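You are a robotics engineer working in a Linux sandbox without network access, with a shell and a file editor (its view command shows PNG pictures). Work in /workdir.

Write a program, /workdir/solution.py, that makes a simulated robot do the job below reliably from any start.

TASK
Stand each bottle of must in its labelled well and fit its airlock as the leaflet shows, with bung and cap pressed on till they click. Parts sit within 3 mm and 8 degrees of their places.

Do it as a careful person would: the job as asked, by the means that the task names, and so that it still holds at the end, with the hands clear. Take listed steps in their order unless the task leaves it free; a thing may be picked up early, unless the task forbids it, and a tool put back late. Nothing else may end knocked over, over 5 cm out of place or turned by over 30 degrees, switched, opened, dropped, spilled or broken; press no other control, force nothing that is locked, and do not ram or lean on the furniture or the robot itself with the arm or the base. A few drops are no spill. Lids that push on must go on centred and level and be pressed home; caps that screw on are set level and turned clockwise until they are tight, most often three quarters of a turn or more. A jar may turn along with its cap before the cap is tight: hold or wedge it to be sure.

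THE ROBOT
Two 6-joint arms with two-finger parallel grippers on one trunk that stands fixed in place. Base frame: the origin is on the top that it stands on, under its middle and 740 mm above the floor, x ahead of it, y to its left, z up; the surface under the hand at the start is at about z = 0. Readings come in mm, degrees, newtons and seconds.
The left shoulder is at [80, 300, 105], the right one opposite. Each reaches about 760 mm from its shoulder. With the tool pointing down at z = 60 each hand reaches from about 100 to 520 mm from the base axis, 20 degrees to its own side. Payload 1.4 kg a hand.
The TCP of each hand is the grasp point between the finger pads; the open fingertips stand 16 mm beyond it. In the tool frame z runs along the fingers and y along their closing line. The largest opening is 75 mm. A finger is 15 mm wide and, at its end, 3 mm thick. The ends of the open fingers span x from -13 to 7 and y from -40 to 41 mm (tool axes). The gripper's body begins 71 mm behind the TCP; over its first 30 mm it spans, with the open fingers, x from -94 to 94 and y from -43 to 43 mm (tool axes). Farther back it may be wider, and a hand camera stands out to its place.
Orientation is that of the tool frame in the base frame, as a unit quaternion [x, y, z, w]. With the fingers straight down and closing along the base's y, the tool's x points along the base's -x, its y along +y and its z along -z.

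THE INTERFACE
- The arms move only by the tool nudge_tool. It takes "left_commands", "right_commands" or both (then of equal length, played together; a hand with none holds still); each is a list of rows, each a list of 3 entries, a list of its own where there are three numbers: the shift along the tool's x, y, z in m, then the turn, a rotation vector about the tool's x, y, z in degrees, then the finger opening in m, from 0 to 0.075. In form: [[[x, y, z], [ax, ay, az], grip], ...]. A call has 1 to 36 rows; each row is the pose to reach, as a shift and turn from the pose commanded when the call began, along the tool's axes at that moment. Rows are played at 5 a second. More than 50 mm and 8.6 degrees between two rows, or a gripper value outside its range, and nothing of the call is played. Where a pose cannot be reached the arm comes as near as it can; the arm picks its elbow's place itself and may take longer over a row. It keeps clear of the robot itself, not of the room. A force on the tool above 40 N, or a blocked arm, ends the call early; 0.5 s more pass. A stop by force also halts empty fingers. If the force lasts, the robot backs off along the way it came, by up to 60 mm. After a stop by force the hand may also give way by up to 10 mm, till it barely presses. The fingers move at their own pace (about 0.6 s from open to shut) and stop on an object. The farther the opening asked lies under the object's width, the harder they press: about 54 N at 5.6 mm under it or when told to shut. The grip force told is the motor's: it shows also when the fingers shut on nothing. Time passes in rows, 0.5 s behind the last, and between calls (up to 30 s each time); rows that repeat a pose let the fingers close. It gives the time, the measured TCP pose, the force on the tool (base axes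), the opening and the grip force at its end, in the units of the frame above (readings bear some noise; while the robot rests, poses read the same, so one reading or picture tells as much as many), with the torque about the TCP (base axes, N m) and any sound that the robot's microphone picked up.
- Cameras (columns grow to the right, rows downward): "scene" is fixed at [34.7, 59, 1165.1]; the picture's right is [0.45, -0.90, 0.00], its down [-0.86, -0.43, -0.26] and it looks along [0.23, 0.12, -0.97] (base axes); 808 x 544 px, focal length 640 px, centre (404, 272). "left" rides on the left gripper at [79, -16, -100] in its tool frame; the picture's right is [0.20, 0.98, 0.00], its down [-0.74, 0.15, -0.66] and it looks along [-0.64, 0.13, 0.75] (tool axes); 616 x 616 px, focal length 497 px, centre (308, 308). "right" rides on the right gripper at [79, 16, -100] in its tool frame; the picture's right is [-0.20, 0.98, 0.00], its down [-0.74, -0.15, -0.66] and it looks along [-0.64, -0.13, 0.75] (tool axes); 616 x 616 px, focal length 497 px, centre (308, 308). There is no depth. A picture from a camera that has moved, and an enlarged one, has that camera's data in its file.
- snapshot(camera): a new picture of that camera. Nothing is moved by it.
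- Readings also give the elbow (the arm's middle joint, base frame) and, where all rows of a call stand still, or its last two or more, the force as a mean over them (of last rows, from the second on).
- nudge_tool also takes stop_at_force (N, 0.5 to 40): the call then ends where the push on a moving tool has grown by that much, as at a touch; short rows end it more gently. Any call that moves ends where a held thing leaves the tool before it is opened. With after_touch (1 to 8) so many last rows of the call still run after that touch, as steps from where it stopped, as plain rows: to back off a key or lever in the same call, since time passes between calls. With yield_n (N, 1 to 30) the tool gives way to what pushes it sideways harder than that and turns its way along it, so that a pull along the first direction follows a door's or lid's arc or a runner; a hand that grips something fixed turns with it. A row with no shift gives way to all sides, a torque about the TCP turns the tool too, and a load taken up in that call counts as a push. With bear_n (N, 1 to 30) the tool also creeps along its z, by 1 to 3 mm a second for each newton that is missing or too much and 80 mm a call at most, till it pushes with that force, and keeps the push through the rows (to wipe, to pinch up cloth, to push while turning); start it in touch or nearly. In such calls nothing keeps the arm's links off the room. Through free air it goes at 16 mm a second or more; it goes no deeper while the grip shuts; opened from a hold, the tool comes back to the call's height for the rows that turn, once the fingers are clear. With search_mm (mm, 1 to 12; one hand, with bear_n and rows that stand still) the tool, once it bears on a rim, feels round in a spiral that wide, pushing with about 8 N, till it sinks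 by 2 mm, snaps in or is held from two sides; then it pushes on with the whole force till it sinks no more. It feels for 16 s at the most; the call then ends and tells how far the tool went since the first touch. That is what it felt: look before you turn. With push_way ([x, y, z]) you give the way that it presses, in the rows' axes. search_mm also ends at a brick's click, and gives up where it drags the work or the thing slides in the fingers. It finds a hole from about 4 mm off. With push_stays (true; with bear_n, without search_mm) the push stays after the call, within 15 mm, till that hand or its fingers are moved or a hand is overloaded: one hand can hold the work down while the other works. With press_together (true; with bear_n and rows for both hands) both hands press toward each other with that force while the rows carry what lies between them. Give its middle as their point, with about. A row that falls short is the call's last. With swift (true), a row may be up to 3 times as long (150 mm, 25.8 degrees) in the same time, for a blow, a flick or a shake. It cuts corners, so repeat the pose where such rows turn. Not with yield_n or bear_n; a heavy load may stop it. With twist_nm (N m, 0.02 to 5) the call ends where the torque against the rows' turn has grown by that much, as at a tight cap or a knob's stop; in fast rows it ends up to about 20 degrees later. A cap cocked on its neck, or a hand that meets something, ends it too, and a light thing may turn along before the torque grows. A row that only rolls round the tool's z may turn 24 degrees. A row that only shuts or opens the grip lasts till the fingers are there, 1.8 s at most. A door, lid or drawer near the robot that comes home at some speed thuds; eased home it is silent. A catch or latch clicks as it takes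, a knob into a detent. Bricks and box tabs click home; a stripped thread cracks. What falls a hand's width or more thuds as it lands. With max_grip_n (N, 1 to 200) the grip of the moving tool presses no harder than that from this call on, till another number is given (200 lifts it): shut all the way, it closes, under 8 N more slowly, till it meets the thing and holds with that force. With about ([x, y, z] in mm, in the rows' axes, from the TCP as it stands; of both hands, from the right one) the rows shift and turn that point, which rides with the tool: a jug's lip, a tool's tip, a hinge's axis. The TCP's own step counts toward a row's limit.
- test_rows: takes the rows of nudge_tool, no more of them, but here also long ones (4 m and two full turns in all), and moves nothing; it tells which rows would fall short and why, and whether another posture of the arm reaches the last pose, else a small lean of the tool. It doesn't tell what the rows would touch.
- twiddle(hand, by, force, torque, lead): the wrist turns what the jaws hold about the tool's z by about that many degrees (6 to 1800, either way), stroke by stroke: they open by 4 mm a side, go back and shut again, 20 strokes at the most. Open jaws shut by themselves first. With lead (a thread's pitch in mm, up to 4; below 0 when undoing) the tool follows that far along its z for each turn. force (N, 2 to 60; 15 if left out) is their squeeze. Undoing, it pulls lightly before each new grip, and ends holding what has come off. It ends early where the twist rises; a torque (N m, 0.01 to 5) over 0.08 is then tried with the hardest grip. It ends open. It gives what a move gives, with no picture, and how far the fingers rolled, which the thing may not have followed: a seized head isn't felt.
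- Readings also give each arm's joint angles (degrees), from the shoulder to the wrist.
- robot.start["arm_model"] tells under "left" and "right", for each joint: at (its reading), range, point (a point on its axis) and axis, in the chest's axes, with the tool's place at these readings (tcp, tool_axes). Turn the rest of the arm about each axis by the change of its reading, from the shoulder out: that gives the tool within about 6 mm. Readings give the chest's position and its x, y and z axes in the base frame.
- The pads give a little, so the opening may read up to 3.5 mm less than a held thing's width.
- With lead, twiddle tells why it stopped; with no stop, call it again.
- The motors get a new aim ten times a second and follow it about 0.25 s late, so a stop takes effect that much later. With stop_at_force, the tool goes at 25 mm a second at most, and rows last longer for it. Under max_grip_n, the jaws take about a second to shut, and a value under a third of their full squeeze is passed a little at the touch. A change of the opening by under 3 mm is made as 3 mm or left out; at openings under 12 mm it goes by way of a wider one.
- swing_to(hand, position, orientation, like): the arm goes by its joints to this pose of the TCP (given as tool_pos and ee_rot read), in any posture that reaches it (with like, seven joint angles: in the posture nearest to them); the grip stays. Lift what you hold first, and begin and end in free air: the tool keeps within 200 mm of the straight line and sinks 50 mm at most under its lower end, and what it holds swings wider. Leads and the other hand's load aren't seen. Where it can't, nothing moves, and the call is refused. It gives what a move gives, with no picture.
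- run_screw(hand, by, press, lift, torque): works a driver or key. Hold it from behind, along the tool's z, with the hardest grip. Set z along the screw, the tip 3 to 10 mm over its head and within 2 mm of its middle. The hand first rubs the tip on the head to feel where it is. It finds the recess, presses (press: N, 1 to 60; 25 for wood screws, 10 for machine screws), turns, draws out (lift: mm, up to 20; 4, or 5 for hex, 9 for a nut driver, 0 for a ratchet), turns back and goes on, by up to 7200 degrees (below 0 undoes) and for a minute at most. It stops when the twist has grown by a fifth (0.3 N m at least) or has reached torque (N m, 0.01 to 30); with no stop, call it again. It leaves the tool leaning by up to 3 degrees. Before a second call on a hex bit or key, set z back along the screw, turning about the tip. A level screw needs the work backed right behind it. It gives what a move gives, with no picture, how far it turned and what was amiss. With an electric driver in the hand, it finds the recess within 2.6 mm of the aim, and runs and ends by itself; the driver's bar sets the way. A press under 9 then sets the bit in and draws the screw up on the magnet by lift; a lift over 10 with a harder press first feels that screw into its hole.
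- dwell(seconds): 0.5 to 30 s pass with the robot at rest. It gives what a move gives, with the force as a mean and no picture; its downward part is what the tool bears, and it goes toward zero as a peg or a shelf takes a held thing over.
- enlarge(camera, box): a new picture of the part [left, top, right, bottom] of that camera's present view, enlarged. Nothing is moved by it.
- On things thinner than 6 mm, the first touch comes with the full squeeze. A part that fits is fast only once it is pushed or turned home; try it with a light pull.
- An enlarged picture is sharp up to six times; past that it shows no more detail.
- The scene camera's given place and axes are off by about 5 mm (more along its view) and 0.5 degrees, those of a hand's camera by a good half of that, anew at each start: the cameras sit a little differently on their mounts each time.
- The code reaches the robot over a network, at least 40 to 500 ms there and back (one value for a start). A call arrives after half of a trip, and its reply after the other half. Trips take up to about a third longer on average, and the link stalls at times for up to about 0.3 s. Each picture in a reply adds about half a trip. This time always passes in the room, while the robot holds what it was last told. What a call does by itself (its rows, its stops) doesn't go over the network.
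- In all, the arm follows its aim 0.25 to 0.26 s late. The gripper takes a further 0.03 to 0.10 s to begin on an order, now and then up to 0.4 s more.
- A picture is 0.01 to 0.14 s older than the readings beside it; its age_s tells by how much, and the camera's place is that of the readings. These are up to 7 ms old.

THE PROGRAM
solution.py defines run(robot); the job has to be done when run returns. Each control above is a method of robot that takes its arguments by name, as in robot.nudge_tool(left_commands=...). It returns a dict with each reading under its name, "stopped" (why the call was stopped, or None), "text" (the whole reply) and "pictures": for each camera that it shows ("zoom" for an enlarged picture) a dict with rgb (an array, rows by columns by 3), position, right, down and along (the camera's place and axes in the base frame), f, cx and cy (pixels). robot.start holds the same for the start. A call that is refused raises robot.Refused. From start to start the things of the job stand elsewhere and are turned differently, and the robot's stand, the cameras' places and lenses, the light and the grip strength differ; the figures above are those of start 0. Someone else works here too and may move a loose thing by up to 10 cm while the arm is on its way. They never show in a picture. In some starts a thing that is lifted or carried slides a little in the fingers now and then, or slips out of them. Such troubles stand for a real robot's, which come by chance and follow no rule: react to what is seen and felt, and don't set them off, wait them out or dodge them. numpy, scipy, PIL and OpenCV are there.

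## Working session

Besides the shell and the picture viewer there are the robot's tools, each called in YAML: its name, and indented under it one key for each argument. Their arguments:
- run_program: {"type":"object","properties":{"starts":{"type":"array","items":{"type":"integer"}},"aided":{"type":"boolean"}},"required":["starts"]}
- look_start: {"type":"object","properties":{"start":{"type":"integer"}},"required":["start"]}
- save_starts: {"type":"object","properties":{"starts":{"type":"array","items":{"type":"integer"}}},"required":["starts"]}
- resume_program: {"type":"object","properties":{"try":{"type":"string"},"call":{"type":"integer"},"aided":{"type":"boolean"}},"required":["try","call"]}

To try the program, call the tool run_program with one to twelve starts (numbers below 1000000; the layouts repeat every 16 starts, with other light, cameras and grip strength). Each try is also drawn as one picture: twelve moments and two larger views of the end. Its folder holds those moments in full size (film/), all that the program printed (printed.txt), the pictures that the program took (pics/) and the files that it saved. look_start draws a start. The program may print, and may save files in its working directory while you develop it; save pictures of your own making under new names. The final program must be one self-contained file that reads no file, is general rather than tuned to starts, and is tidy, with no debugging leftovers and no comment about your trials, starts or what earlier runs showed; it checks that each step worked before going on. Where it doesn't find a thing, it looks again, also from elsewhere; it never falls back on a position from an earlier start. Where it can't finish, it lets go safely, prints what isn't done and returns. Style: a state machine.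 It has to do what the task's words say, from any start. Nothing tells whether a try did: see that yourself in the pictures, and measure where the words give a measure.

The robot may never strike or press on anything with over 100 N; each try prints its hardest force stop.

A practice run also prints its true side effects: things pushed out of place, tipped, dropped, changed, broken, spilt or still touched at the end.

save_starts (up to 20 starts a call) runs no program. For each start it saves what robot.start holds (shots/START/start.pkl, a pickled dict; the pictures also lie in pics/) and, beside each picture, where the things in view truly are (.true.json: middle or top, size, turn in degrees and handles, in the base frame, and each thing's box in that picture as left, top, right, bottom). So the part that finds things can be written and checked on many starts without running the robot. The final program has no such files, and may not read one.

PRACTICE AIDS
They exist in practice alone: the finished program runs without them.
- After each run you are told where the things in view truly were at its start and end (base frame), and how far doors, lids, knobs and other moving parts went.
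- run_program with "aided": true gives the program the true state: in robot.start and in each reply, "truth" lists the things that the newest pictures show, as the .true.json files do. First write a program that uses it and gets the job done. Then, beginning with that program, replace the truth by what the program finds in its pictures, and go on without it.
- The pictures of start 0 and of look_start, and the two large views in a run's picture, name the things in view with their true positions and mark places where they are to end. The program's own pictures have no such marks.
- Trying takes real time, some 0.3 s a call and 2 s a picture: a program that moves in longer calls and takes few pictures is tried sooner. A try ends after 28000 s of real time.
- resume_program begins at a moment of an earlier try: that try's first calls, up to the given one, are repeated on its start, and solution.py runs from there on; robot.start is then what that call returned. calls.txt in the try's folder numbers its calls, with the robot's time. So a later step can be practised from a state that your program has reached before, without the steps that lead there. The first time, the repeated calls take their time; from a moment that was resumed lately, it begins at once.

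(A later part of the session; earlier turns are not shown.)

```bash
cd /workdir; wc -l src/*.py dev/*.py; cat src/10_base.py src/20_kin.py src/30_arm.py
```

```text
   119 src/10_base.py
   108 src/20_kin.py
   158 src/30_arm.py
   235 src/40_shapes.py
   302 src/50_vision.py
    76 src/60_cameras.py
   181 src/70_plan.py
    90 src/75_grasp.py
   155 src/77_world.py
   118 src/78_choose.py
    42 src/80_hand.py
     7 dev/build.py
    23 dev/cal.py
    50 dev/col1.py
    24 dev/data.py
    26 dev/devlog.py
    42 dev/dims.py
    17 dev/dims2.py
    21 dev/dims3.py
    37 dev/e_survey.py
    38 dev/exp.py
     8 dev/f1.py
    17 dev/fing.py
    18 dev/fing2.py
    45 dev/fing3.py
    39 dev/kin.py
    24 dev/maps.py
    13 dev/mont.py
    31 dev/off.py
  1584 dev/sol.py
    31 dev/sv.py
    16 dev/t1.py
     8 dev/t2.py
    25 dev/t3.py
     7 dev/t4.py
     8 dev/t5.py
    32 dev/t6.py
    32 dev/t7.py
    93 dev/vis0.py
    30 dev/x1.py
    13 dev/x2.py
    17 dev/x3.py
    77 dev/x_common.py
  4037 total
"""Stand three bottles of must in their labelled wells and fit their airlocks.

The scene camera gives a rough map of the table. Every grasp and every fit is then steered by the
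hand's own camera, which finds the outlines of the known parts. Lengths are in mm; angles are in
degrees unless a helper says otherwise.
"""
import copy
import itertools
from dataclasses import dataclass, field

import cv2
import numpy as np
from scipy.ndimage import grey_dilation
from scipy.sparse.csgraph import dijkstra
from scipy.spatial.transform import Rotation

UP = np.array([0.0, 0.0, 1.0])


# ---------------------------------------------------------------------------------------------
# Geometry
# ---------------------------------------------------------------------------------------------

def norm(v):
    return np.linalg.norm(v, axis=-1)


def unit(v):
    v = np.asarray(v, float)
    return v / np.maximum(norm(v), 1e-12)[..., None]


def wrap(angle):
    return (angle + 180.0) % 360.0 - 180.0


def heading(v):
    return np.degrees(np.arctan2(v[1], v[0]))


def level(azimuth):
    """The horizontal unit vector with this heading."""
    return np.array([np.cos(np.radians(azimuth)), np.sin(np.radians(azimuth)), 0.0 * azimuth])


def angle_between(a, b):
    return np.degrees(np.arccos(np.clip(unit(a) @ unit(b), -1.0, 1.0)))


def about(axis, angle):
    """Rotation matrices about the coordinate axis 0, 1 or 2, for one angle or an array of them."""
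    c, s = np.cos(np.radians(angle)), np.sin(np.radians(angle))
    i, j = (axis + 1) % 3, (axis + 2) % 3
    rot = np.zeros(np.shape(angle) + (3, 3))
    rot[..., axis, axis] = 1.0
    rot[..., i, i], rot[..., i, j], rot[..., j, i], rot[..., j, j] = c, -s, s, c
    return rot


def turn(vector):
    return Rotation.from_rotvec(vector, degrees=True).as_matrix()


def turn_vector(rot):
    return Rotation.from_matrix(rot).as_rotvec(degrees=True)


def aligning(a, b):
    """The least rotation that takes the direction a to b."""
    axis = np.cross(unit(a), unit(b))
    if norm(axis) < 1e-9:
        axis = np.cross(a, [0.6, 0.8, 0.0])
    return turn(unit(axis) * angle_between(a, b))


@dataclass
class Pose:
    pos: np.ndarray
    rot: np.ndarray = field(default_factory=lambda: np.eye(3))

    @property
    def axis(self):
        return self.rot[:, 2]

    def apply(self, points):
        return np.asarray(points, float) @ self.rot.T + self.pos

    def local(self, points):
        return (np.asarray(points, float) - self.pos) @ self.rot

    def along(self, distance):
        return self.pos + distance * self.axis

    def inverse(self):
        return Pose(-self.pos @ self.rot, self.rot.T)

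    def __matmul__(self, other):
        return Pose(self.apply(other.pos), self.rot @ other.rot)

    def shifted(self, shift):
        return Pose(self.pos + shift, self.rot)

    def turned(self, rot, centre):
        return Pose(centre + rot @ (self.pos - centre), rot @ self.rot)

    def towards(self, other, share):
        return Pose(self.pos + share * (other.pos - self.pos),
                    turn(share * turn_vector(other.rot @ self.rot.T)) @ self.rot)

    def apart(self, other):
        """Distance and angle to another pose."""
        return norm(other.pos - self.pos), norm(turn_vector(other.rot @ self.rot.T))


def tool_rot(azimuth, tilt):
    """Fingers leaning by tilt from straight down towards azimuth, their closing line level."""
    return about(2, azimuth) @ about(1, 180.0 - np.asarray(tilt, float))


# ---------------------------------------------------------------------------------------------
# The robot's kinematics and shape
# ---------------------------------------------------------------------------------------------

SIDE = {"left": 1.0, "right": -1.0}
OTHER = {"left": "right", "right": "left"}
LIMITS = np.array([[-148, 173], [-88, 118], [2, 175], [-88, 88], [2, 178], [-118, 118]], float)
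SHOULDER_OUT, UPPER_ARM, WRIST = 20.0, 264.0, 74.1
FOREARM = np.array([-60.0, 0.0, 245.0])
HAND = np.array([44.0, 0.0, 166.2])
FINGERTIP = np.array([7.0, 0.0, 16.0])
WIDE_OPEN = 75.0


def arm_root(hand):
    return np.array([60.0, 300.0 * SIDE[hand], 105.0])


def links(hand, q):
    """Origins and axes of upper arm, forearm, wrist and tool, for joint angles of shape (..., 6)."""
    q, side = np.asarray(q, float), SIDE[hand]
    trunk = about(2, -side * q[..., 0])
    upper = trunk @ about(1, q[..., 1])
    fore = upper @ about(1, q[..., 2])
    wrist = fore @ about(1, q[..., 3])
    tool = wrist @ about(0, -side * (q[..., 4] - 90.0)) @ about(2, -side * q[..., 5])
    shoulder = arm_root(hand) + SHOULDER_OUT * trunk[..., 0]
    elbow = shoulder + UPPER_ARM * upper[..., 2]
    pivot = elbow + fore @ FOREARM
    tcp = pivot + WRIST * wrist[..., 2] + tool @ HAND
    return (shoulder, upper), (elbow, fore), (pivot, wrist), (tcp, tool)


def forward(hand, q):
    return Pose(*links(hand, q)[3])


def inverse(hand, pos, rot):
    """Joint angles for tool poses of any leading shape; NaN where the arm is too short."""
    side = SIDE[hand]
    reach = pos - rot @ HAND - arm_root(hand)
    yaw = np.degrees(np.arctan2(reach[..., 1], reach[..., 0]))
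    flat = about(2, -yaw) @ rot
    pitch = np.degrees(np.arctan2(flat[..., 0, 2], flat[..., 2, 2])) % 360.0
    rest = about(1, -pitch) @ flat
    out = norm(reach[..., :2]) - SHOULDER_OUT - WRIST * np.sin(np.radians(pitch))
    high = reach[..., 2] - WRIST * np.cos(np.radians(pitch))
    fore = norm(FOREARM)
    cosine = (out ** 2 + high ** 2 - UPPER_ARM ** 2 - fore ** 2) / (2 * UPPER_ARM * fore)
    bend = np.arccos(np.where(abs(cosine) <= 1, cosine, np.nan))
    shoulder = np.degrees(np.arctan2(out, high)
                          - np.arctan2(fore * np.sin(bend), UPPER_ARM + fore * np.cos(bend)))
    elbow = np.degrees(bend + np.arctan2(-FOREARM[0], FOREARM[2]))
    return np.stack([-side * yaw, shoulder, elbow, pitch - shoulder - elbow,
                     90.0 - side * np.degrees(np.arctan2(-rest[..., 1, 2], rest[..., 2, 2])),
                     -side * np.degrees(np.arctan2(-rest[..., 0, 1], rest[..., 0, 0]))], -1)


def joint_room(q):
    """Degrees left to the nearest joint limit; a nearly straight elbow counts as a limit."""
    room = np.minimum(q - LIMITS[:, 0], LIMITS[:, 1] - q).min(-1)
    return np.nan_to_num(np.minimum(room, (q[..., 2] - 26.0) / 2), nan=-99.0)


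def jacobian(hand, q):
    """Shift (mm) and turn (degrees) of the tool for one degree of each joint."""
    here = forward(hand, q)
    pos, rot = links(hand, q + 0.01 * np.eye(6))[3]
    return np.hstack([pos - here.pos, turn_vector(rot @ here.rot.T)]).T / 0.01


def beads(start, end, count):
    """A row of balls (x, y, z, radius) from one ball to another."""
    return np.linspace(np.array(start, float), np.array(end, float), count)


def hand_balls(hand, opening):
    """Balls that cover gripper and camera, in tool axes; the fingers' come first."""
    balls = []
    for sign in (1, -1):
        y = opening / 2
        finger = np.vstack([beads([-1, y + 1.5, 11, 5], [-1, y + 4, -8, 8], 4),
                            beads([-6, y + 8, -20, 11], [-10, y + 22, -54, 19], 3),
                            beads([-17, y + 4, -6, 7], [-48, y + 13, -38, 14], 4),
                            beads([-42, y + 24, -60, 19], [-84, y + 22, -63, 20], 2)])
        balls.append(finger * [1, sign, 1, 1])
    balls += [beads([x, -36, -80, 20], [x, 36, -80, 20], 4) for x in (-10, -44, -78)]
    side = -16 * SIDE[hand]
    balls += [beads([-44, 0, -110, 33], [-44, 0, -166, 35], 3), [[-80, 0, -102, 22]],
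              beads([5, side / 4, -112, 9], [58, side, -108, 9], 4), [[83, side, -105, 20]]]
    return np.vstack(balls)


FINGER_BALLS, HAND_BALLS = 26, 47
ARM_BALLS = (beads([0, 0, 60, 40], [0, 0, 264, 48], 6),
             np.vstack([[[-35, 0, 15, 50]], beads([-60, 0, 55, 40], [-60, 0, 245, 42], 6)]),
             np.array([[-38, 0, 74, 38], [-78, 0, 74, 38], [0, 0, 35, 40]], float))


def body_balls(hand, q, tool_balls):
    """Centres (..., n, 3) and radii (n) of the balls of a hand, followed by those of its arm."""
    frames = links(hand, q)
    groups = list(zip((frames[3],) + frames[:3], (tool_balls,) + ARM_BALLS))
    centres = [origin[..., None, :] + balls[:, :3] @ np.swapaxes(axes, -1, -2)
               for (origin, axes), balls in groups]
    return np.concatenate(centres, -2), np.concatenate([balls[:, 3] for _, balls in groups])


# ---------------------------------------------------------------------------------------------
# Moving the arms
# ---------------------------------------------------------------------------------------------

class Setback(Exception):
    """A step did not work out; the job looks again and takes it up anew."""


class Link:
    """The robot's controls, with the latest readings kept."""

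    def __init__(self, robot):
        self.robot = robot
        self.readings = robot.start

    def call(self, control, **arguments):
        reply = getattr(self.robot, control)(**arguments)
        if "left_tool_pos" in reply:
            self.readings = reply
        return reply

    def picture(self, camera, box=None):
        if box is None:
            return self.call("snapshot", camera=camera)["pictures"][camera]
        return self.call("enlarge", camera=camera, box=[int(b) for b in box])["pictures"]["zoom"]


class Arm:
    """One arm. Its joints stop short of their aim by friction and hang off it under load; both are
    learnt from the readings and added to the commands."""

    FRICTION = np.array([0.4, 0.8, 0.65, 0.9, 0.55, 0.7])
    SCATTER = np.array([0.15, 0.2, 0.3, 0.12, 0.08, 0.1])
    STIFFNESS = np.array([80.0, 80.0, 80.0, 10.0, 10.0, 10.0]) * 1000 * np.radians(1) ** 2
    ROWS = 36

    def __init__(self, link, hand):
        self.link, self.hand = link, hand
        self.aim = self.pose
        self.grip = WIDE_OPEN
        self.sag = np.zeros(6)
        self.weight, self.lever = 0.0, np.zeros(3)
        self.friction = self.FRICTION.copy()
        self.doubt = np.tile(np.diag([0.5, 0.04]), (6, 1, 1))

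    def reading(self, name):
        return self.link.readings[f"{self.hand}_{name}"]

    @property
    def pose(self):
        return Pose(np.array(self.reading("tool_pos")), Rotation.from_quat(self.reading("ee_rot")).as_matrix())

    @property
    def joints(self):
        coarse = np.delete(self.reading("joint angles"), 2)
        fine = self.solve(self.pose)
        return fine if np.all(abs(fine - coarse) < 0.4) else coarse

    @property
    def opening(self):
        return self.reading("opening")

    @property
    def force(self):
        return np.array(self.link.readings.get(f"{self.hand}_mean force", self.reading("contact_force")))

    def solve(self, pose):
        return inverse(self.hand, pose.pos, pose.rot)

    def rows(self, start, poses):
        steps = [start.inverse() @ pose for pose in poses]
        return {f"{self.hand}_commands":
                [[(step.pos / 1000).tolist(), turn_vector(step.rot).tolist(), self.grip / 1000] for step in steps]}

    def play(self, poses, **options):
        """Commands the poses in turn. Returns the last reply; raises if the arm is stopped."""
        path, last = [], self.aim
        for pose in poses:
            distance, angle = last.apart(pose)
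            count = int(max(distance / 45, angle / 8)) + 1
            path += [last.towards(pose, (k + 1) / count) for k in range(count)]
            last = pose
        for first in range(0, len(path), self.ROWS):
            chunk = path[first:first + self.ROWS]
            reply = self.link.call("nudge_tool", **self.rows(self.aim, chunk), **options)
            self.aim = chunk[-1]
            if reply["stopped"] or "out of reach" in reply["text"]:
                self.aim = self.pose
                raise Setback(f"the {self.hand} arm was stopped: {reply['stopped'] or 'out of reach'}")
        return reply

    def hold(self, rows=3, **options):
        return self.play([self.aim] * rows, **options)

    def set_grip(self, opening, **options):
        self.grip = float(np.clip(opening, 0.0, WIDE_OPEN))
        return self.hold(2, **options)

    def load_changed(self):
        self.doubt[1:4, 0, 0] += 1.0

    def give(self, q, force):
        """How far the joints yield to a force on the thing in the hand."""
        slopes = jacobian(self.hand, q)
        moment = np.cross(forward(self.hand, q).rot @ self.lever, force)
        return (force @ slopes[:3] + moment @ np.radians(slopes[3:])) / self.STIFFNESS

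    def command(self, q, resistance=0.0):
        """The pose to ask for so that the joints rest at q while the thing in the hand meets a resistance (N)."""
        aim = q - self.sag - self.give(q, resistance - self.weight * UP)
        return forward(self.hand, np.clip(aim, *LIMITS.T))

    def follow(self, path, free=True):
        """Takes the joints through the rows of path, each pushed past its friction.
        free: nothing is touched on the way, so that the miss at its end may be learnt from."""
        path = np.asarray(path)
        start = self.joints
        steps = np.diff(np.vstack([start, path]), axis=0)
        ways = np.zeros_like(steps)
        for k, step in enumerate(steps):
            ways[k] = np.where(abs(step) > 0.02, np.sign(step), ways[k - 1] if k else 0.0)
        ways *= abs(path - start).max(0) > 0.06
        aims = list(path + ways * self.friction)
        aims += [aims[-1]] * 3 + [path[-1]]
        reply = self.play([self.command(q) for q in aims])
        if free:
            self.learn(ways[-1], self.joints - path[-1], abs(steps).sum(0).max())
        return reply

    def learn(self, ways, miss, travel):
        """A Kalman step on each moved joint's sag and friction."""
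        self.doubt += np.diag([0.002 + min(0.02 * travel, 0.5) ** 2, 0.001])
        for j in np.flatnonzero(ways):
            sense = np.array([1.0, -ways[j]])
            gain = self.doubt[j] @ sense / (sense @ self.doubt[j] @ sense + self.SCATTER[j] ** 2)
            change = gain * np.clip(miss[j], -4.0, 4.0)
            self.sag[j] = np.clip(self.sag[j] + change[0], -8.0, 8.0)
            self.friction[j] = np.clip(self.friction[j] + change[1], 0.1, 2.5)
            self.doubt[j] -= np.outer(gain, sense @ self.doubt[j])

    def line(self, goal, step=12.0):
        """Joint rows for a straight move of the tool that eases in and out."""
        here = self.pose
        distance, angle = here.apart(goal)
        count = int(1.3 * max(distance / step, 4 * angle / step)) + 1
        shares = 0.5 - 0.5 * np.cos(np.pi * np.arange(1, count + 1) / count)
        path = np.array([self.solve(here.towards(goal, share)) for share in shares])
        if np.isnan(path).any() or (abs(np.clip(path, *LIMITS.T) - path) > 1.0).any():
            raise Setback(f"the {self.hand} arm cannot reach along that line")
        return path

    def glide(self, goal, step=12.0, free=True):
        return self.follow(self.line(goal, step), free)

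    def bear(self, q, resistance):
        return self.play([self.command(q, resistance)] * 3)
```

```bash
cd /workdir; cat src/40_shapes.py
```

```text
# ---------------------------------------------------------------------------------------------
# What the things look like
# ---------------------------------------------------------------------------------------------

# A colour is a list of boxes in (lightness, redness, yellowness): logarithms of ratios to the
# colour of the table, which cancels the light and the camera's cast.
COLOURS = {
    "red": [((-1.6, 1.0), (0.28, 2.0), (-0.35, 0.45))],
    "scarlet": [((-0.3, 1.0), (0.25, 2.0), (-0.35, -0.01))],
    "orange": [((-0.4, 1.0), (0.28, 0.85), (0.01, 0.35))],
    "blue": [((-1.2, 1.0), (-1.2, -0.38), (-0.9, -0.32))],
    "white": [((0.08, 1.5), (-0.32, -0.075), (-0.3, -0.04))],
    "grey": [((-0.8, 1.5), (-0.32, -0.075), (-0.3, -0.04))],
    "wood": [((0.15, 0.95), (-0.07, 0.08), (0.085, 0.26))],
    "plum": [((-1.5, -0.45), (0.07, 0.6), (-0.5, 0.06))],
    "grape": [((-1.3, 0.1), (-0.5, -0.09), (0.15, 1.3))],
    "quince": [((-1.2, 0.1), (-0.03, 0.22), (0.28, 1.6))],
    "plum foam": [((-0.45, 0.8), (-0.2, -0.05), (-0.13, 0.035))],
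    "grape foam": [((-0.5, 0.8), (-0.4, -0.14), (0.04, 0.4))],
    "quince foam": [((-0.4, 0.8), (-0.135, -0.03), (0.08, 0.4))],
    "table": [((-0.5, 0.35), (-0.06, 0.06), (-0.07, 0.075))],
}
SOFTNESS = np.array([0.2, 0.04, 0.04])


def arc(radius, z, first=-165, last=165, count=12):
    """Points on a level circle; the angle 0 lies along x."""
    angles = np.radians(np.linspace(first, last, count))
    return np.stack([radius * np.cos(angles), radius * np.sin(angles), np.full(count, float(z))], -1)


def rim(radius, low, high, margin):
    """Points just outside (or inside) the silhouette of an upright cylinder that is seen from -x."""
    r = radius + margin
    return np.vstack([arc(r, high + margin / 2, -90, 90, 9), arc(r, low - margin / 2, 90, 270, 9),
                      arc(r, (low + high) / 2, -90, 90, 2)])


def lattice(xs, ys, zs):
    return np.array(list(itertools.product(xs, ys, zs)), float)


class Lathe:
    """A turned solid about z. Its profile (radius, z) runs from the axis at the foot to that at the top."""

    def __init__(self, profile):
        self.profile = np.array(profile, float)
        steps = np.diff(self.profile, axis=0)
        self.lengths = norm(steps)
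        self.facing = unit(np.stack([steps[:, 1], -steps[:, 0]], -1))
        self.radius, self.top = self.profile.max(0)
        self.pivot = self.top / 2
        section = np.zeros((int(self.top * 10) + 5, int(self.radius * 10) + 5), np.uint8)
        cv2.fillPoly(section, [np.round(self.profile * 10 + [0, 2]).astype(np.int32)], 1)
        self.section = cv2.erode(section, np.ones((3, 3), np.uint8)) > 0

    def blocks(self, points, ways):
        """Whether the rays from these points run into the solid."""
        reach = np.arange(0.5, 2.6 * self.radius, max(0.5, self.radius / 30))
        spots = points[:, None] + ways[:, None] * reach[:, None]
        rows = np.clip(np.round(spots[..., 2] * 10 + 2).astype(int), 0, self.section.shape[0] - 1)
        columns = np.minimum(np.round(norm(spots[..., :2]) * 10).astype(int), self.section.shape[1] - 1)
        return self.section[rows, columns].any(1)

    def outline(self, eye, step):
        """Points and tangents of the edges that show from eye: limbs, rims and creases."""
        off, side = max(norm(eye[:2]), 1e-6), heading(eye)
        parts = []
        for k, ((r, z), (out, up)) in enumerate(zip(self.profile, self.facing)):
            if k and r > 0.5:
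                angles = np.linspace(-180, 180, max(8, int(6.3 * r / step)), endpoint=False)
                both = self.facing[k - 1:k + 1]
                seen = both[:, :1] * (off * np.cos(np.radians(angles)) - r) + both[:, 1:] * (eye[2] - z) > 0
                bend = np.linalg.det(both)
                shown = ((seen[0] ^ seen[1]) & (bend > 0)) | (seen.all(0) & (abs(bend) > 0.45))
                normal = unit(both.sum(0))
                local = np.array([[r, 0, z], [0, 1, 0], [normal[0], 0, normal[1]]])
                parts.append(local @ about(2, angles[shown] + side).swapaxes(1, 2))
            if out > 0.05 and self.lengths[k] > 1.5 and abs(r - up * (eye[2] - z) / out) < off:
                angle = np.degrees(np.arccos((r - up * (eye[2] - z) / out) / off))
                count = max(1, int(self.lengths[k] / step))
                local = np.tile([[r, 0, z], [-up, 0, out], [out, 0, up]], (count, 1, 1))
                local[:, 0] += local[:, 1] * self.lengths[k] * (np.arange(count)[:, None] + 0.5) / count
                parts += [local @ about(2, side + sign * angle).T for sign in (1, -1)]
        points, tangents, normals = np.concatenate(parts).swapaxes(0, 1)
        free = ~self.blocks(points + 0.1 * normals, unit(eye - points))
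        return points[free], tangents[free]

    def hulls(self):
        """Convex clouds of points that together make up the silhouette."""
        return [np.vstack([arc(r0, z0, count=16), arc(r1, z1, count=16)])
                for (r0, z0), (r1, z1) in zip(self.profile, self.profile[1:]) if z1 > z0]


class Clear:
    """Turned solids that show through one another."""

    def __init__(self, *solids):
        self.solids = solids
        self.radius, self.top = solids[0].radius, solids[0].top
        self.pivot = 0.75 * self.top
        self.hulls = solids[0].hulls

    def outline(self, eye, step):
        return [np.vstack(part) for part in zip(*(solid.outline(eye, step) for solid in self.solids))]


class Squeezed:
    """A turned solid that is pressed to a share of its width along y."""

    def __init__(self, solid, share):
        self.solid, self.scale = solid, np.array([1.0, share, 1.0])
        self.radius, self.top, self.pivot = solid.radius, solid.top, solid.pivot

    def outline(self, eye, step):
        return [part * self.scale for part in self.solid.outline(eye / self.scale, step)]

    def hulls(self):
        return [cloud * self.scale for cloud in self.solid.hulls()]


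class Portion:
    """The edges of a turned solid that lie above a height and outside a radius."""

    def __init__(self, solid, above=0.0, outside=0.0):
        self.solid, self.above, self.outside = solid, above, outside
        self.radius, self.top, self.pivot = solid.radius, solid.top, (above + solid.top) / 2
        self.hulls = solid.hulls

    def outline(self, eye, step):
        points, tangents = self.solid.outline(eye, step)
        kept = (points[:, 2] > self.above) & (norm(points[:, :2]) > self.outside)
        return points[kept], tangents[kept]


class Block:
    """A box on the table, long along x, with round wells in its top."""

    def __init__(self, size, wells=(), well_radius=0.0):
        self.size, self.wells, self.well_radius = np.array(size, float), wells, well_radius
        self.radius, self.top = norm(self.size[:2]) / 2, self.size[2]
        self.pivot = self.top

    def outline(self, eye, step):
        half, middle = self.size / 2, self.top / 2 * UP
        points, tangents = [], []
        for along, first, second in np.eye(3)[[[0, 1, 2], [1, 2, 0], [2, 0, 1]]]:
            for a, b in itertools.product((first, -first), (second, -second)):
                centre = middle + (a + b) * half
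                if max(a @ (eye - centre), b @ (eye - centre)) > 0 and (a + b)[2] >= 0:
                    spread = np.arange(step - along @ half, along @ half, 2 * step)
                    points.append(centre + spread[:, None] * along)
                    tangents.append(np.tile(along, (len(spread), 1)))
        for x in self.wells:
            circle = arc(1.0, 0.0, -177, 177, int(6.3 * self.well_radius / step))
            points.append(circle * self.well_radius + [x, 0, self.top])
            tangents.append(np.cross(UP, circle))
        return np.vstack(points), np.vstack(tangents)

    def hulls(self):
        x, y = self.size[:2] / 2
        return [lattice((-x, x), (-y, y), (0, self.top))]


BUNG = Lathe([(0, 0), (11.2, 0), (11.6, 16), (16, 16), (16, 27), (15, 28), (6.5, 28), (5, 26.5), (5, 8), (0, 8)])
CUP = Lathe([(0, 0), (4.6, 0), (4.6, 20.5), (17.2, 20.5), (17.2, 54.9), (16.2, 55.9), (14, 55.9), (14, 24),
             (4.6, 24), (4.6, 62.8), (3.4, 64), (0, 64)])
BELL = Lathe([(0, 0), (9.5, 0), (9.5, 31.6), (8, 33.1), (0, 33.1)])
CAP = Lathe([(0, 0), (20.6, 0), (20.6, 22.5), (19.1, 24), (0, 24)])
BOTTLE = Clear(Lathe([(0, 0), (28, 0), (30, 3), (30, 86), (28.4, 95), (23.4, 103), (18.4, 113), (15.5, 121),
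                      (15.5, 133.5), (16.55, 133.5), (16.55, 142), (13.3, 142), (13.3, 100), (0, 100)]),
               Lathe([(0, 4), (27.4, 4), (27.4, 88.3), (25.55, 92.3), (25.35, 92.3), (24.35, 97.5), (0, 97.5)]))
WELLS, WELL_FLOOR = (-96.0, 0.0, 96.0), 10.0
HOLDER = Block((288, 96, 38), WELLS, 32.5)
RACK = Block((202, 52, 8))
EASEL = Block((420, 193, 265))
FLAVOURS = ("plum", "grape", "quince")


def easel_face(across, up):
    """Points on the leaflet, which leans back; up runs from 0 at its foot to 1 at its top."""
    return np.array([[x, -96.5 + 150 * u, 265 * u] for x in across for u in up])


def bottle_probes(flavour):
    return [(arc(18, 96.5, -110, 110, 10), f"{flavour} foam", 0.5),
            (np.vstack([arc(25, z, 115, 245, 5) for z in (12, 24, 72, 84)]), flavour, 0.5),
            (rim(30, 0, 90, 5), f"{flavour} foam", -0.5), (rim(30, 0, 90, 5), flavour, -0.5)]


@dataclass(frozen=True, eq=False)
class Kind:
    """Probes are (points, colour, weight). Those of a round thing are given as seen from -x."""
    name: str
    shape: object
    count: int
    probes: list
    yaws: tuple = ()
    rest: Pose = field(default_factory=lambda: Pose(np.zeros(3)))


KINDS = {kind.name: kind for kind in [
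    Kind("leaflet", EASEL, 1,
         [(easel_face(range(-195, 196, 39), (0.04, 0.25, 0.5, 0.75, 0.96)), "white", 1.0),
          (np.vstack([easel_face(range(-195, 196, 26), (-0.05, 1.05)),
                      easel_face((-224, 224), np.linspace(0, 1, 10))]), "white", -1.0)], tuple(range(-120, -59, 4))),
    Kind("holder", HOLDER, 1,
         [(np.vstack([lattice(range(-135, 136, 30), (-41, 41), [38]), lattice((-137, -48, 48, 137), (-20, 0, 20), [38])]),
           "wood", 1.0),
          (np.vstack([lattice(range(-135, 136, 30), (-56, 56), [38]), lattice((-152, 152), range(-40, 41, 20), [38])]),
           "wood", -1.0)], tuple(range(0, 180, 4))),
    Kind("rack", RACK, 1,
         [(lattice(range(-95, 96, 19), (-19, 19), [8]), "wood", 1.0),
          (np.vstack([lattice(range(-95, 96, 19), (-35, 35), [8]), lattice((-110, 110), range(-20, 21, 10), [8])]),
           "wood", -1.0)], tuple(range(0, 180, 6))),
    *[Kind(flavour, BOTTLE, 1, bottle_probes(flavour)) for flavour in FLAVOURS],
    Kind("bung", BUNG, 3, [(arc(11, 28), "orange", 0.6), (rim(16, 16, 28, -3), "red", 0.4),
                           (rim(16, 6, 28, 3), "red", -1.0)]),
    Kind("cup", CUP, 3, [(arc(15.4, 55.9, count=16), "white", 0.6), (rim(17.2, 20.5, 55.9, -3), "grey", 0.4),
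                         (arc(10, 55.9), "white", -0.3), (rim(17.2, 20.5, 55.9, 3.5), "grey", -1.0)]),
    Kind("bell", BELL, 3, [(rim(9.5, 0, 33, -3), "blue", 1.0), (rim(9.5, 0, 33, 3), "blue", -1.0)]),
    Kind("cap", CAP, 3, [(np.vstack([arc(6, 24, count=4), arc(15, 24)]), "scarlet", 0.6),
                         (rim(20.6, 0, 24, -3), "red", 0.4), (rim(20.6, 0, 24, 3), "red", -1.0)]),
]}
LYING = {kind.name: kind for kind in [
    Kind("cup", CUP, 3,
         [(lattice((-7, 0, 7, 14, 20), (-8, 0, 8), [28]), "white", 0.75),
          (lattice((-29, -25, -21), [0], [17.2]), "grey", 0.25),
          (np.vstack([lattice((-7, 6, 19), (-24, 24), [17.2]), lattice((-28, 36), (-12, 12), [17.2]),
                      lattice([41], [0], [17.2])]), "grey", -1.6)],
         tuple(range(0, 360, 10)), Pose(np.array([-32.0, 0.0, 17.2]), about(1, 90.0))),
]}
PART_KINDS = [KINDS[name] for name in ("bung", "cup", "bell", "cap")] + list(LYING.values())
```

```bash
cd /workdir; cat src/50_vision.py src/60_cameras.py
```

```text
# ---------------------------------------------------------------------------------------------
# Finding things in pictures
# ---------------------------------------------------------------------------------------------

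def camera_pose(picture):
    u, _, vt = np.linalg.svd(np.array([picture["right"], picture["down"], picture["along"]], float).T)
    return Pose(np.array(picture["position"], float), u @ vt)


class Lens:
    """A pinhole camera: its pose, focal length, centre and picture size."""

    def __init__(self, eye, focal, centre, size):
        self.eye, self.focal, self.centre, self.size = eye, focal, np.array(centre), np.array(size)

    def project(self, points):
        local = self.eye.local(points)
        return self.centre + self.focal * local[..., :2] / np.maximum(local[..., 2:], 1e-3)

    def scale(self, point):
        """Pixels for each mm at a point."""
        return self.focal / max(self.eye.local(point)[2], 1.0)

    def inside(self, pixels, margin=2):
        return ((pixels >= margin) & (pixels <= self.size - 1 - margin)).all(-1)


class View(Lens):
    """A picture, with a mask of the parts of it that are hidden by something in front."""

    def __init__(self, picture, eye=None):
        super().__init__(eye or camera_pose(picture), picture["f"], (picture["cx"] - 0.5, picture["cy"] - 0.5),
                         picture["rgb"].shape[1::-1])
        self.rgb = cv2.GaussianBlur(picture["rgb"].astype(np.float32), (0, 0), 0.8)
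        self.hidden = np.zeros(self.rgb.shape[:2], np.uint8)
        self.tint = None
        self.doubt = np.array([8, 8, 0.5, 0.3, 0.3, 8])
        self.maps = {}

    def lookup(self, image, pixels):
        spots = np.clip(pixels + 0.5, 0, self.size - 1).astype(int)
        return image[spots[..., 1], spots[..., 0]]

    def shows(self, pixels):
        return self.inside(pixels) & (self.lookup(self.hidden, pixels) == 0)

    def hide(self, hulls, margin=1.0):
        """Masks the convex hulls of these clouds of points, widened by margin (mm)."""
        for cloud in hulls:
            cloud = cloud[self.eye.local(cloud)[:, 2] > 15]
            if len(cloud) > 2:
                hull = cv2.convexHull(np.clip(self.project(cloud), -9999, 9999).round().astype(np.int32))
                cv2.fillConvexPoly(self.hidden, hull, 1)
                width = int(2 * margin * self.scale(cloud.mean(0)))
                cv2.polylines(self.hidden, [hull], True, 1, min(max(width, 1), 200))

    def table_colour(self):
        pixels = self.project(lattice(range(100, 600, 10), range(-400, 410, 10), [0]))
        pixels = pixels[self.shows(pixels)]
        return np.median(self.lookup(self.rgb, pixels), 0) if len(pixels) > 200 else None

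    def tone(self, rgb):
        logs = np.log((rgb + 10) / (self.tint + 10)).astype(np.float32)
        return logs @ np.array([[1 / 3, 1, 0], [1 / 3, -1, 1], [1 / 3, 0, -1]], np.float32)

    def likeness(self, colour):
        """How well each pixel matches a colour, from 0 to 1."""
        if not self.maps:
            self.maps["tone"] = cv2.split(self.tone(self.rgb))
        if colour not in self.maps:
            depths = [np.min([np.minimum(channel - low, high - channel) / np.float32(soft)
                              for channel, (low, high), soft in zip(self.maps["tone"], box, SOFTNESS)], 0)
                      for box in COLOURS[colour]]
            self.maps[colour] = np.clip(np.max(depths, 0) + 0.5, 0, 1)
        return self.maps[colour]

    def ridges(self, pixels, normals, reach):
        """The contrast of the edges met from -reach to reach pixels along each normal, and where they lie."""
        steps = np.arange(-reach - 2.0, reach + 3.0)
        sideways = normals[:, ::-1] * [-1, 1]
        profile = 0.0
        for side in (-1.5, 1.5, 0.0):
            spots = ((pixels + side * sideways)[:, None] + normals[:, None] * steps[:, None]).astype(np.float32)
            profile = profile + cv2.remap(self.rgb, spots, None, cv2.INTER_LINEAR, borderMode=cv2.BORDER_REPLICATE) / 3
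        slope = norm(profile[:, 2:] - profile[:, :-2]) / 2
        before, here, after = slope[:, :-2], slope[:, 1:-1], slope[:, 2:]
        contrast = here / (profile[:, 2:-2].mean(2) + 40) * ((here >= before) & (here > after))
        bend = np.minimum(before - 2 * here + after, -1e-6)
        return contrast * self.shows(spots[:, 2:-2]), steps[2:-2] + np.clip(0.5 * (before - after) / bend, -0.5, 0.5)

    def edges(self, pixels, normals, reach):
        """Offset along each normal to the best edge within about reach pixels, and its contrast."""
        contrast, offsets = self.ridges(pixels, normals, int(reach) + 2)
        best = (np.sqrt(np.minimum(contrast, 0.2)) * np.exp(-0.5 * (offsets / reach) ** 2)).argmax(1)
        return offsets[np.arange(len(best)), best], contrast[np.arange(len(best)), best]


def agreement(view, probes, origins, yaws):
    """How well the colours fit a thing at each of these places, and what share of it is in sight."""
    turns = about(2, yaws).swapaxes(1, 2)
    score, sight = 0.0, 1.0
    for points, colour, weight in probes:
        pixels = view.project(origins[:, None] + points @ turns)
        shown = view.shows(pixels)
        total = (view.lookup(view.likeness(colour), pixels) * shown).sum(1)
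        score = score + weight * (total + (0.0 if weight > 0 else 0.5)) / (shown.sum(1) + 0.5)
        if weight > 0:
            sight = np.minimum(sight, shown.mean(1))
    return score, sight


def scan(view, kind, origins, least=0.3, most=6):
    """The best places among origins for a thing of this kind, as (score, pose)."""
    points, colour, _ = kind.probes[0]
    if kind.yaws:
        middle = view.project(origins + points.mean(0)[2] * UP)
        width = int(0.4 * kind.shape.radius * view.scale(origins.mean(0))) + 1 if len(origins) else 1
        nearby = cv2.blur(view.likeness(colour) * (view.hidden == 0), (width, width))
        origins = origins[view.inside(middle) & (view.lookup(nearby, middle) > 0.15)]
        origins, yaws = np.repeat(origins, len(kind.yaws), 0), np.tile(kind.yaws, len(origins))
    else:
        yaws = heading((origins - view.eye.pos).T)
    for count in (3, 9):
        rough, _ = agreement(view, [(points[::max(1, len(points) // count)], colour, 1.0)], origins, yaws)
        origins, yaws = origins[rough > 0.25], yaws[rough > 0.25]
    score, sight = agreement(view, kind.probes, origins, yaws)
    score = score * np.clip(2.5 * sight - 0.8, 0, 1)
    found = []
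    while len(found) < most and len(score) and score.max() > least:
        best = score.argmax()
        found.append((score[best], Pose(origins[best], about(2, yaws[best]))))
        score[norm(origins - origins[best]) < 1.6 * kind.shape.radius] = 0.0
    return found


@dataclass
class Fit:
    """A fitted pose; support is the share of its outline in sight that lies on edges."""
    pose: Pose
    support: float
    sight: float


def traced(view, shape, pose, step):
    """The outline of a shape in a view: its points, their pixels and the normals in the picture."""
    points, tangents = shape.outline(pose.local(view.eye.pos), step)
    pixels = view.project(pose.apply(points))
    along = unit(view.project(pose.apply(points + 0.1 * tangents)) - pixels)
    return pose.apply(points), pixels, along[:, ::-1] * [1, -1]


class Trace:
    """The part of a shape's outline that is in sight, and how it moves across its normals (pixels)
    for each mm and degree that the shape moves."""

    def __init__(self, view, shape, pose, spacing):
        self.pose, self.centre = pose, pose.along(shape.pivot)
        self.scale = view.scale(self.centre)
        points, pixels, normals = traced(view, shape, pose, max(spacing / self.scale, shape.radius / 25))
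        shown = view.shows(pixels)
        self.sight, self.count = shown.mean(), shown.sum()
        points, self.pixels, self.normals = points[shown], pixels[shown], normals[shown]
        outward = ((self.pixels - view.centre) * self.normals).sum(1, keepdims=True)
        pull = np.hstack([view.focal * self.normals, -outward]) / view.eye.local(points)[:, 2:] @ view.eye.rot.T
        self.slopes = np.hstack([pull, np.radians(np.cross(points - self.centre, pull))])

    def since(self, start):
        return np.concatenate([self.centre - (start @ self.pose.inverse()).apply(self.centre),
                               turn_vector(self.pose.rot @ start.rot.T)])

    def moved(self, change):
        return self.pose.turned(turn(change[3:]), self.centre).shifted(change[:3])


def fit(view, shape, pose, doubt, reaches=(3.0, 2.0, 1.2, 0.8, 0.5, 0.4), prior=None):
    """Pulls a shape's outline onto the edges. doubt: how far it may lie (mm, degrees) from prior."""
    prior, stiffness = prior or pose, np.diag(1 / np.square(doubt))
    for reach in reaches:
        trace = Trace(view, shape, pose, 2.5)
        if trace.count < 12:
            return Fit(pose, 0.0, trace.sight)
        width = max(reach * trace.scale, 2.0)
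        offsets, contrast = view.edges(trace.pixels, trace.normals, width)
        change, noise, slopes = np.zeros(6), width / 4, trace.slopes
        for _ in range(5):
            miss = offsets - slopes @ change
            weights = np.clip(contrast / 0.03, 0, 1) ** 2 / (1 + (miss / noise) ** 2) / (3 * noise) ** 2
            change = np.linalg.solve(slopes.T * weights @ slopes + stiffness,
                                     slopes.T @ (weights * offsets) - stiffness @ trace.since(prior))
        pose = trace.moved(change)
    met = abs(offsets - slopes @ change) < max(1.0, 0.2 * trace.scale)
    return Fit(pose, np.mean(met & (contrast > 0.015)), trace.sight)


def anneal(view, shape, pose, doubt):
    """The pose within doubt whose outline meets most edges, found by a cooling swarm of guesses."""
    trace = Trace(view, shape, pose, 6.0)
    if trace.count < 12:
        return pose
    random = np.random.default_rng(0)
    doubt, slopes = np.array(doubt, np.float32), trace.slopes.astype(np.float32)
    scatter = np.sqrt(np.square(slopes * doubt).sum(1).mean())
    reach = int(min(3 * scatter + 3, 120))
    contrast, _ = view.ridges(trace.pixels, trace.normals, reach)
    strength = np.clip((contrast - 0.008) / 0.04, 0, 1).astype(np.float32) ** 0.7
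    rows = np.arange(trace.count) * strength.shape[1] + reach
    swarm = random.standard_normal((4000, 6), np.float32) * doubt
    for blur in np.geomspace(max(scatter / 4, 1.5), max(0.15 * trace.scale, 0.8), 6):
        near = np.arange(-int(2.5 * blur), int(2.5 * blur) + 1)
        soft = np.exp(grey_dilation(np.log(strength + 1e-4), structure=-0.5 * (near[None] / blur) ** 2))
        score = soft.ravel()[rows + np.clip(np.rint(swarm @ slopes.T), -reach, reach).astype(int)].mean(1)
        score -= 0.006 * np.square(swarm / doubt).sum(1)
        elite = swarm[np.argsort(-score)[:60]]
        spread = np.linalg.cholesky(np.linalg.inv(slopes.T @ slopes / trace.count * 8 / blur ** 2 + np.diag(4 / doubt ** 2)))
        swarm = np.vstack([elite, np.repeat(elite, 20, 0) + random.standard_normal((1200, 6)) @ spread.T]).astype(np.float32)
    return trace.moved(elite[0].astype(float))


@dataclass(eq=False)
class Thing:
    name: str
    pose: Pose
    quality: float = 1.0

    @property
    def shape(self):
        return KINDS[self.name].shape

    @property
    def middle(self):
        return self.pose.along(self.shape.top / 2)

    @property
    def lying(self):
        return self.pose.axis[2] < 0.7

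    def hulls(self):
        return [self.pose.apply(cloud) for cloud in self.shape.hulls()]


def judged(view, kind, place):
    """The thing at a place that a scan found, rated by its colours, its edges and the table round it."""
    pose = place @ kind.rest
    score, sight = agreement(view, kind.probes, place.pos[None], np.array([heading(place.rot[:, 0])]))
    quality = score[0] * np.clip(2.5 * sight[0] - 0.8, 0, 1)
    if kind.shape is not EASEL and quality > 0.2:
        result = fit(view, kind.shape, pose, view.doubt)
        ground = view.project(pose.along(kind.shape.top / 2) * [1, 1, 0] + arc(kind.shape.radius + 22, 0, count=24))
        table = view.lookup(view.likeness("table"), ground)[view.shows(ground)]
        quality *= min(0.2 + result.support, 1.0) * min(0.3 + 2.5 * table.sum() / (len(table) + 1), 1.0)
        pose = result.pose
    return Thing(kind.name, pose, quality)


def detect(view, kinds, origins, least=0.3):
    """The things of these kinds in a view, best first. Each hides its pixels from those that follow."""
    options = [(judged(view, kind, place), kind, place) for kind in kinds for _, place in scan(view, kind, origins)]
    hidden, things = view.hidden.copy(), []
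    for thing, kind, place in sorted(options, key=lambda option: -option[0].quality):
        if things and thing.quality > least / 2:
            thing = judged(view, kind, place)
        if thing.quality > least:
            things.append(thing)
            view.hide(thing.hulls(), 1.5)
    view.hidden = hidden
    return things


def likely_shifts(view, shape, pose, spread, count):
    """The shifts across the line of sight, up to spread (mm), that lay most of an outline on edges."""
    scale = view.scale(pose.along(shape.pivot))
    _, pixels, normals = traced(view, shape, pose, max(5 / scale, shape.radius / 20))
    step = spread * scale / 12
    shifts = lattice(np.arange(-12, 13), np.arange(-12, 13), [0])[:, :2] * step
    soft = cv2.GaussianBlur(view.rgb, (0, 0), 0.5 * step)
    spots = pixels + shifts[:, None]
    inner, outer = (view.lookup(soft, spots + way * max(step, 1.5) * normals) for way in (-1, 1))
    shown = view.shows(spots)
    contrast = np.minimum(norm(inner - outer) / ((inner + outer).mean(-1) / 2 + 40), 0.3) ** 0.5
    score = (contrast * shown).sum(1) / (shown.sum(1) + 0.1 * len(pixels) + 1)
    score *= 1 - 0.15 * (norm(shifts) / (spread * scale)) ** 2
    for _ in range(count):
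        shift = shifts[score.argmax()]
        score[norm(shifts - shift) < 4 * step] = 0.0
        yield view.eye.rot[:, :2] @ shift / scale


def locate(view, shape, pose, spread, lean=2.0):
    """Fits a shape that lies within about spread (mm) and lean (degrees) of pose."""
    local = min(spread / 2, 0.12 * shape.radius + 1)
    starts = [pose]
    if spread > 2 * local:
        starts += [pose.shifted(shift) for shift in likely_shifts(view, shape, pose, spread, 4)]
    results = []
    for start in starts:
        for share in (1.0, 0.5):
            start = anneal(view, shape, start, share * np.repeat([local, lean], 3))
        results.append(fit(view, shape, start, np.repeat([spread, lean], 3), (1.0, 0.7, 0.5, 0.4, 0.3), pose))
    return max(results, key=lambda result: result.support * min(result.sight / 0.2, 1.0)
               - 0.03 * (norm(result.pose.along(shape.pivot) - pose.along(shape.pivot)) / spread) ** 2)


class Fingers:
    """The edges of both open fingers as the hand's camera sees them, in tool axes."""

    OUTER = np.array([[8.2, 1.7, 14.0], [8.8, 6.6, -15.2], [10.2, 21.2, -52.0]])
    INNER = np.array([[6.3, 0.0, 15.0], [-4.0, 0.0, 15.0], [-16.3, -0.2, 0.5], [-44.0, 1.5, -32.0]])
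    radius, pivot = 50.0, 0.0

    def __init__(self, opening):
        self.opening = opening

    def both(self, points):
        return [(points + [0, self.opening / 2, 0]) * [1, sign, 1] for sign in (1, -1)]

    def outline(self, eye, step):
        """Tangents run so that the picture's normals point from the fingers into the open."""
        points, tangents = [], []
        for line, sense in ((self.OUTER[:2], 1), (self.INNER, -1)):
            for corners, sign in zip(self.both(line), (sense, -sense)):
                for a, b in zip(corners, corners[1:]):
                    points.append(a + np.linspace(0.08, 0.85, 10)[:, None] * (b - a))
                    tangents.append(np.tile(sign * unit(b - a), (10, 1)))
        return np.vstack(points), np.vstack(tangents)

    def hulls(self):
        tip = np.vstack([self.OUTER[:2], self.INNER[:3], [[-29, 0, -15], [-29, 6.6, -15], [8.8, 0, -15]]])
        root = np.vstack([tip[[1, 5, 6, 7]], lattice((-70, 11), (0, 27), (-62, -72))])
        return self.both(tip) + self.both(root) + [lattice((-90, 8), (-75, 75), (-58, -90))]


class HandCamera:
    """A hand's camera. Its views are placed by the arm's readings, so what it measures relative to
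    the tool is exact even where the readings are off."""

    def __init__(self, arm):
        picture = arm.link.picture(arm.hand)
        self.arm = arm
        self.told = self.mount = arm.pose.inverse() @ camera_pose(picture)
        self.optics = picture["f"], (picture["cx"] - 0.5, picture["cy"] - 0.5), picture["rgb"].shape[1::-1]
        self.tint = None

    def lens(self, tool):
        return Lens(tool @ self.mount, *self.optics)

    def frame(self, points):
        """The square part of the picture that holds these points."""
        lens = self.lens(self.arm.pose)
        pixels = np.clip(lens.project(points), 0, lens.size)
        side = int(np.clip(np.ptp(pixels, axis=0).max(), lens.size[0] / 6 + 1, lens.size[0]))
        corner = np.clip((pixels.max(0) + pixels.min(0) - side) / 2, 0, lens.size - side).astype(int)
        return [*corner, *(corner + side)] if side < 0.9 * lens.size[0] else None

    def look(self, points=None):
        picture = self.arm.link.picture(self.arm.hand, None if points is None else self.frame(points))
        tool = camera_pose(picture) @ self.told.inverse()
        view = View(picture, tool @ self.mount)
        view.tool, view.tint = tool, self.tint
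        view.doubt = np.array([10, 10, 8, 3, 3, 8])
        view.hide([tool.apply(cloud) for cloud in Fingers(self.arm.opening).hulls()], 0.7)
        return view

    def calibrate(self):
        """Finds how the camera sits on its mount from the outline of the open fingers."""
        view = View(self.arm.link.picture(self.arm.hand), self.told)
        fingers = Fingers(self.arm.opening)
        points, _, normals = traced(view, fingers, Pose(np.zeros(3)), 1.0)
        shifts = lattice(np.arange(-9, 9.1, 1.5), np.arange(-9, 9.1, 1.0), np.arange(-9, 9.1, 1.5))
        pixels = view.project(points + shifts[:, None])
        light = cv2.GaussianBlur(np.log(view.rgb.mean(2) + 20), (0, 0), 2.0)
        contrast = (view.lookup(light, pixels + 3 * normals) - view.lookup(light, pixels - 3 * normals)).mean(1)
        guess = Pose(shifts[(contrast - 0.001 * norm(shifts) ** 2).argmax()])
        result = fit(view, fingers, guess, [3, 3, 3, 0.1, 0.1, 0.1], (1.5, 1.0, 0.7, 0.5))
        if result.support > 0.6:
            self.mount = result.pose.inverse() @ self.told
        return result.support > 0.6
```

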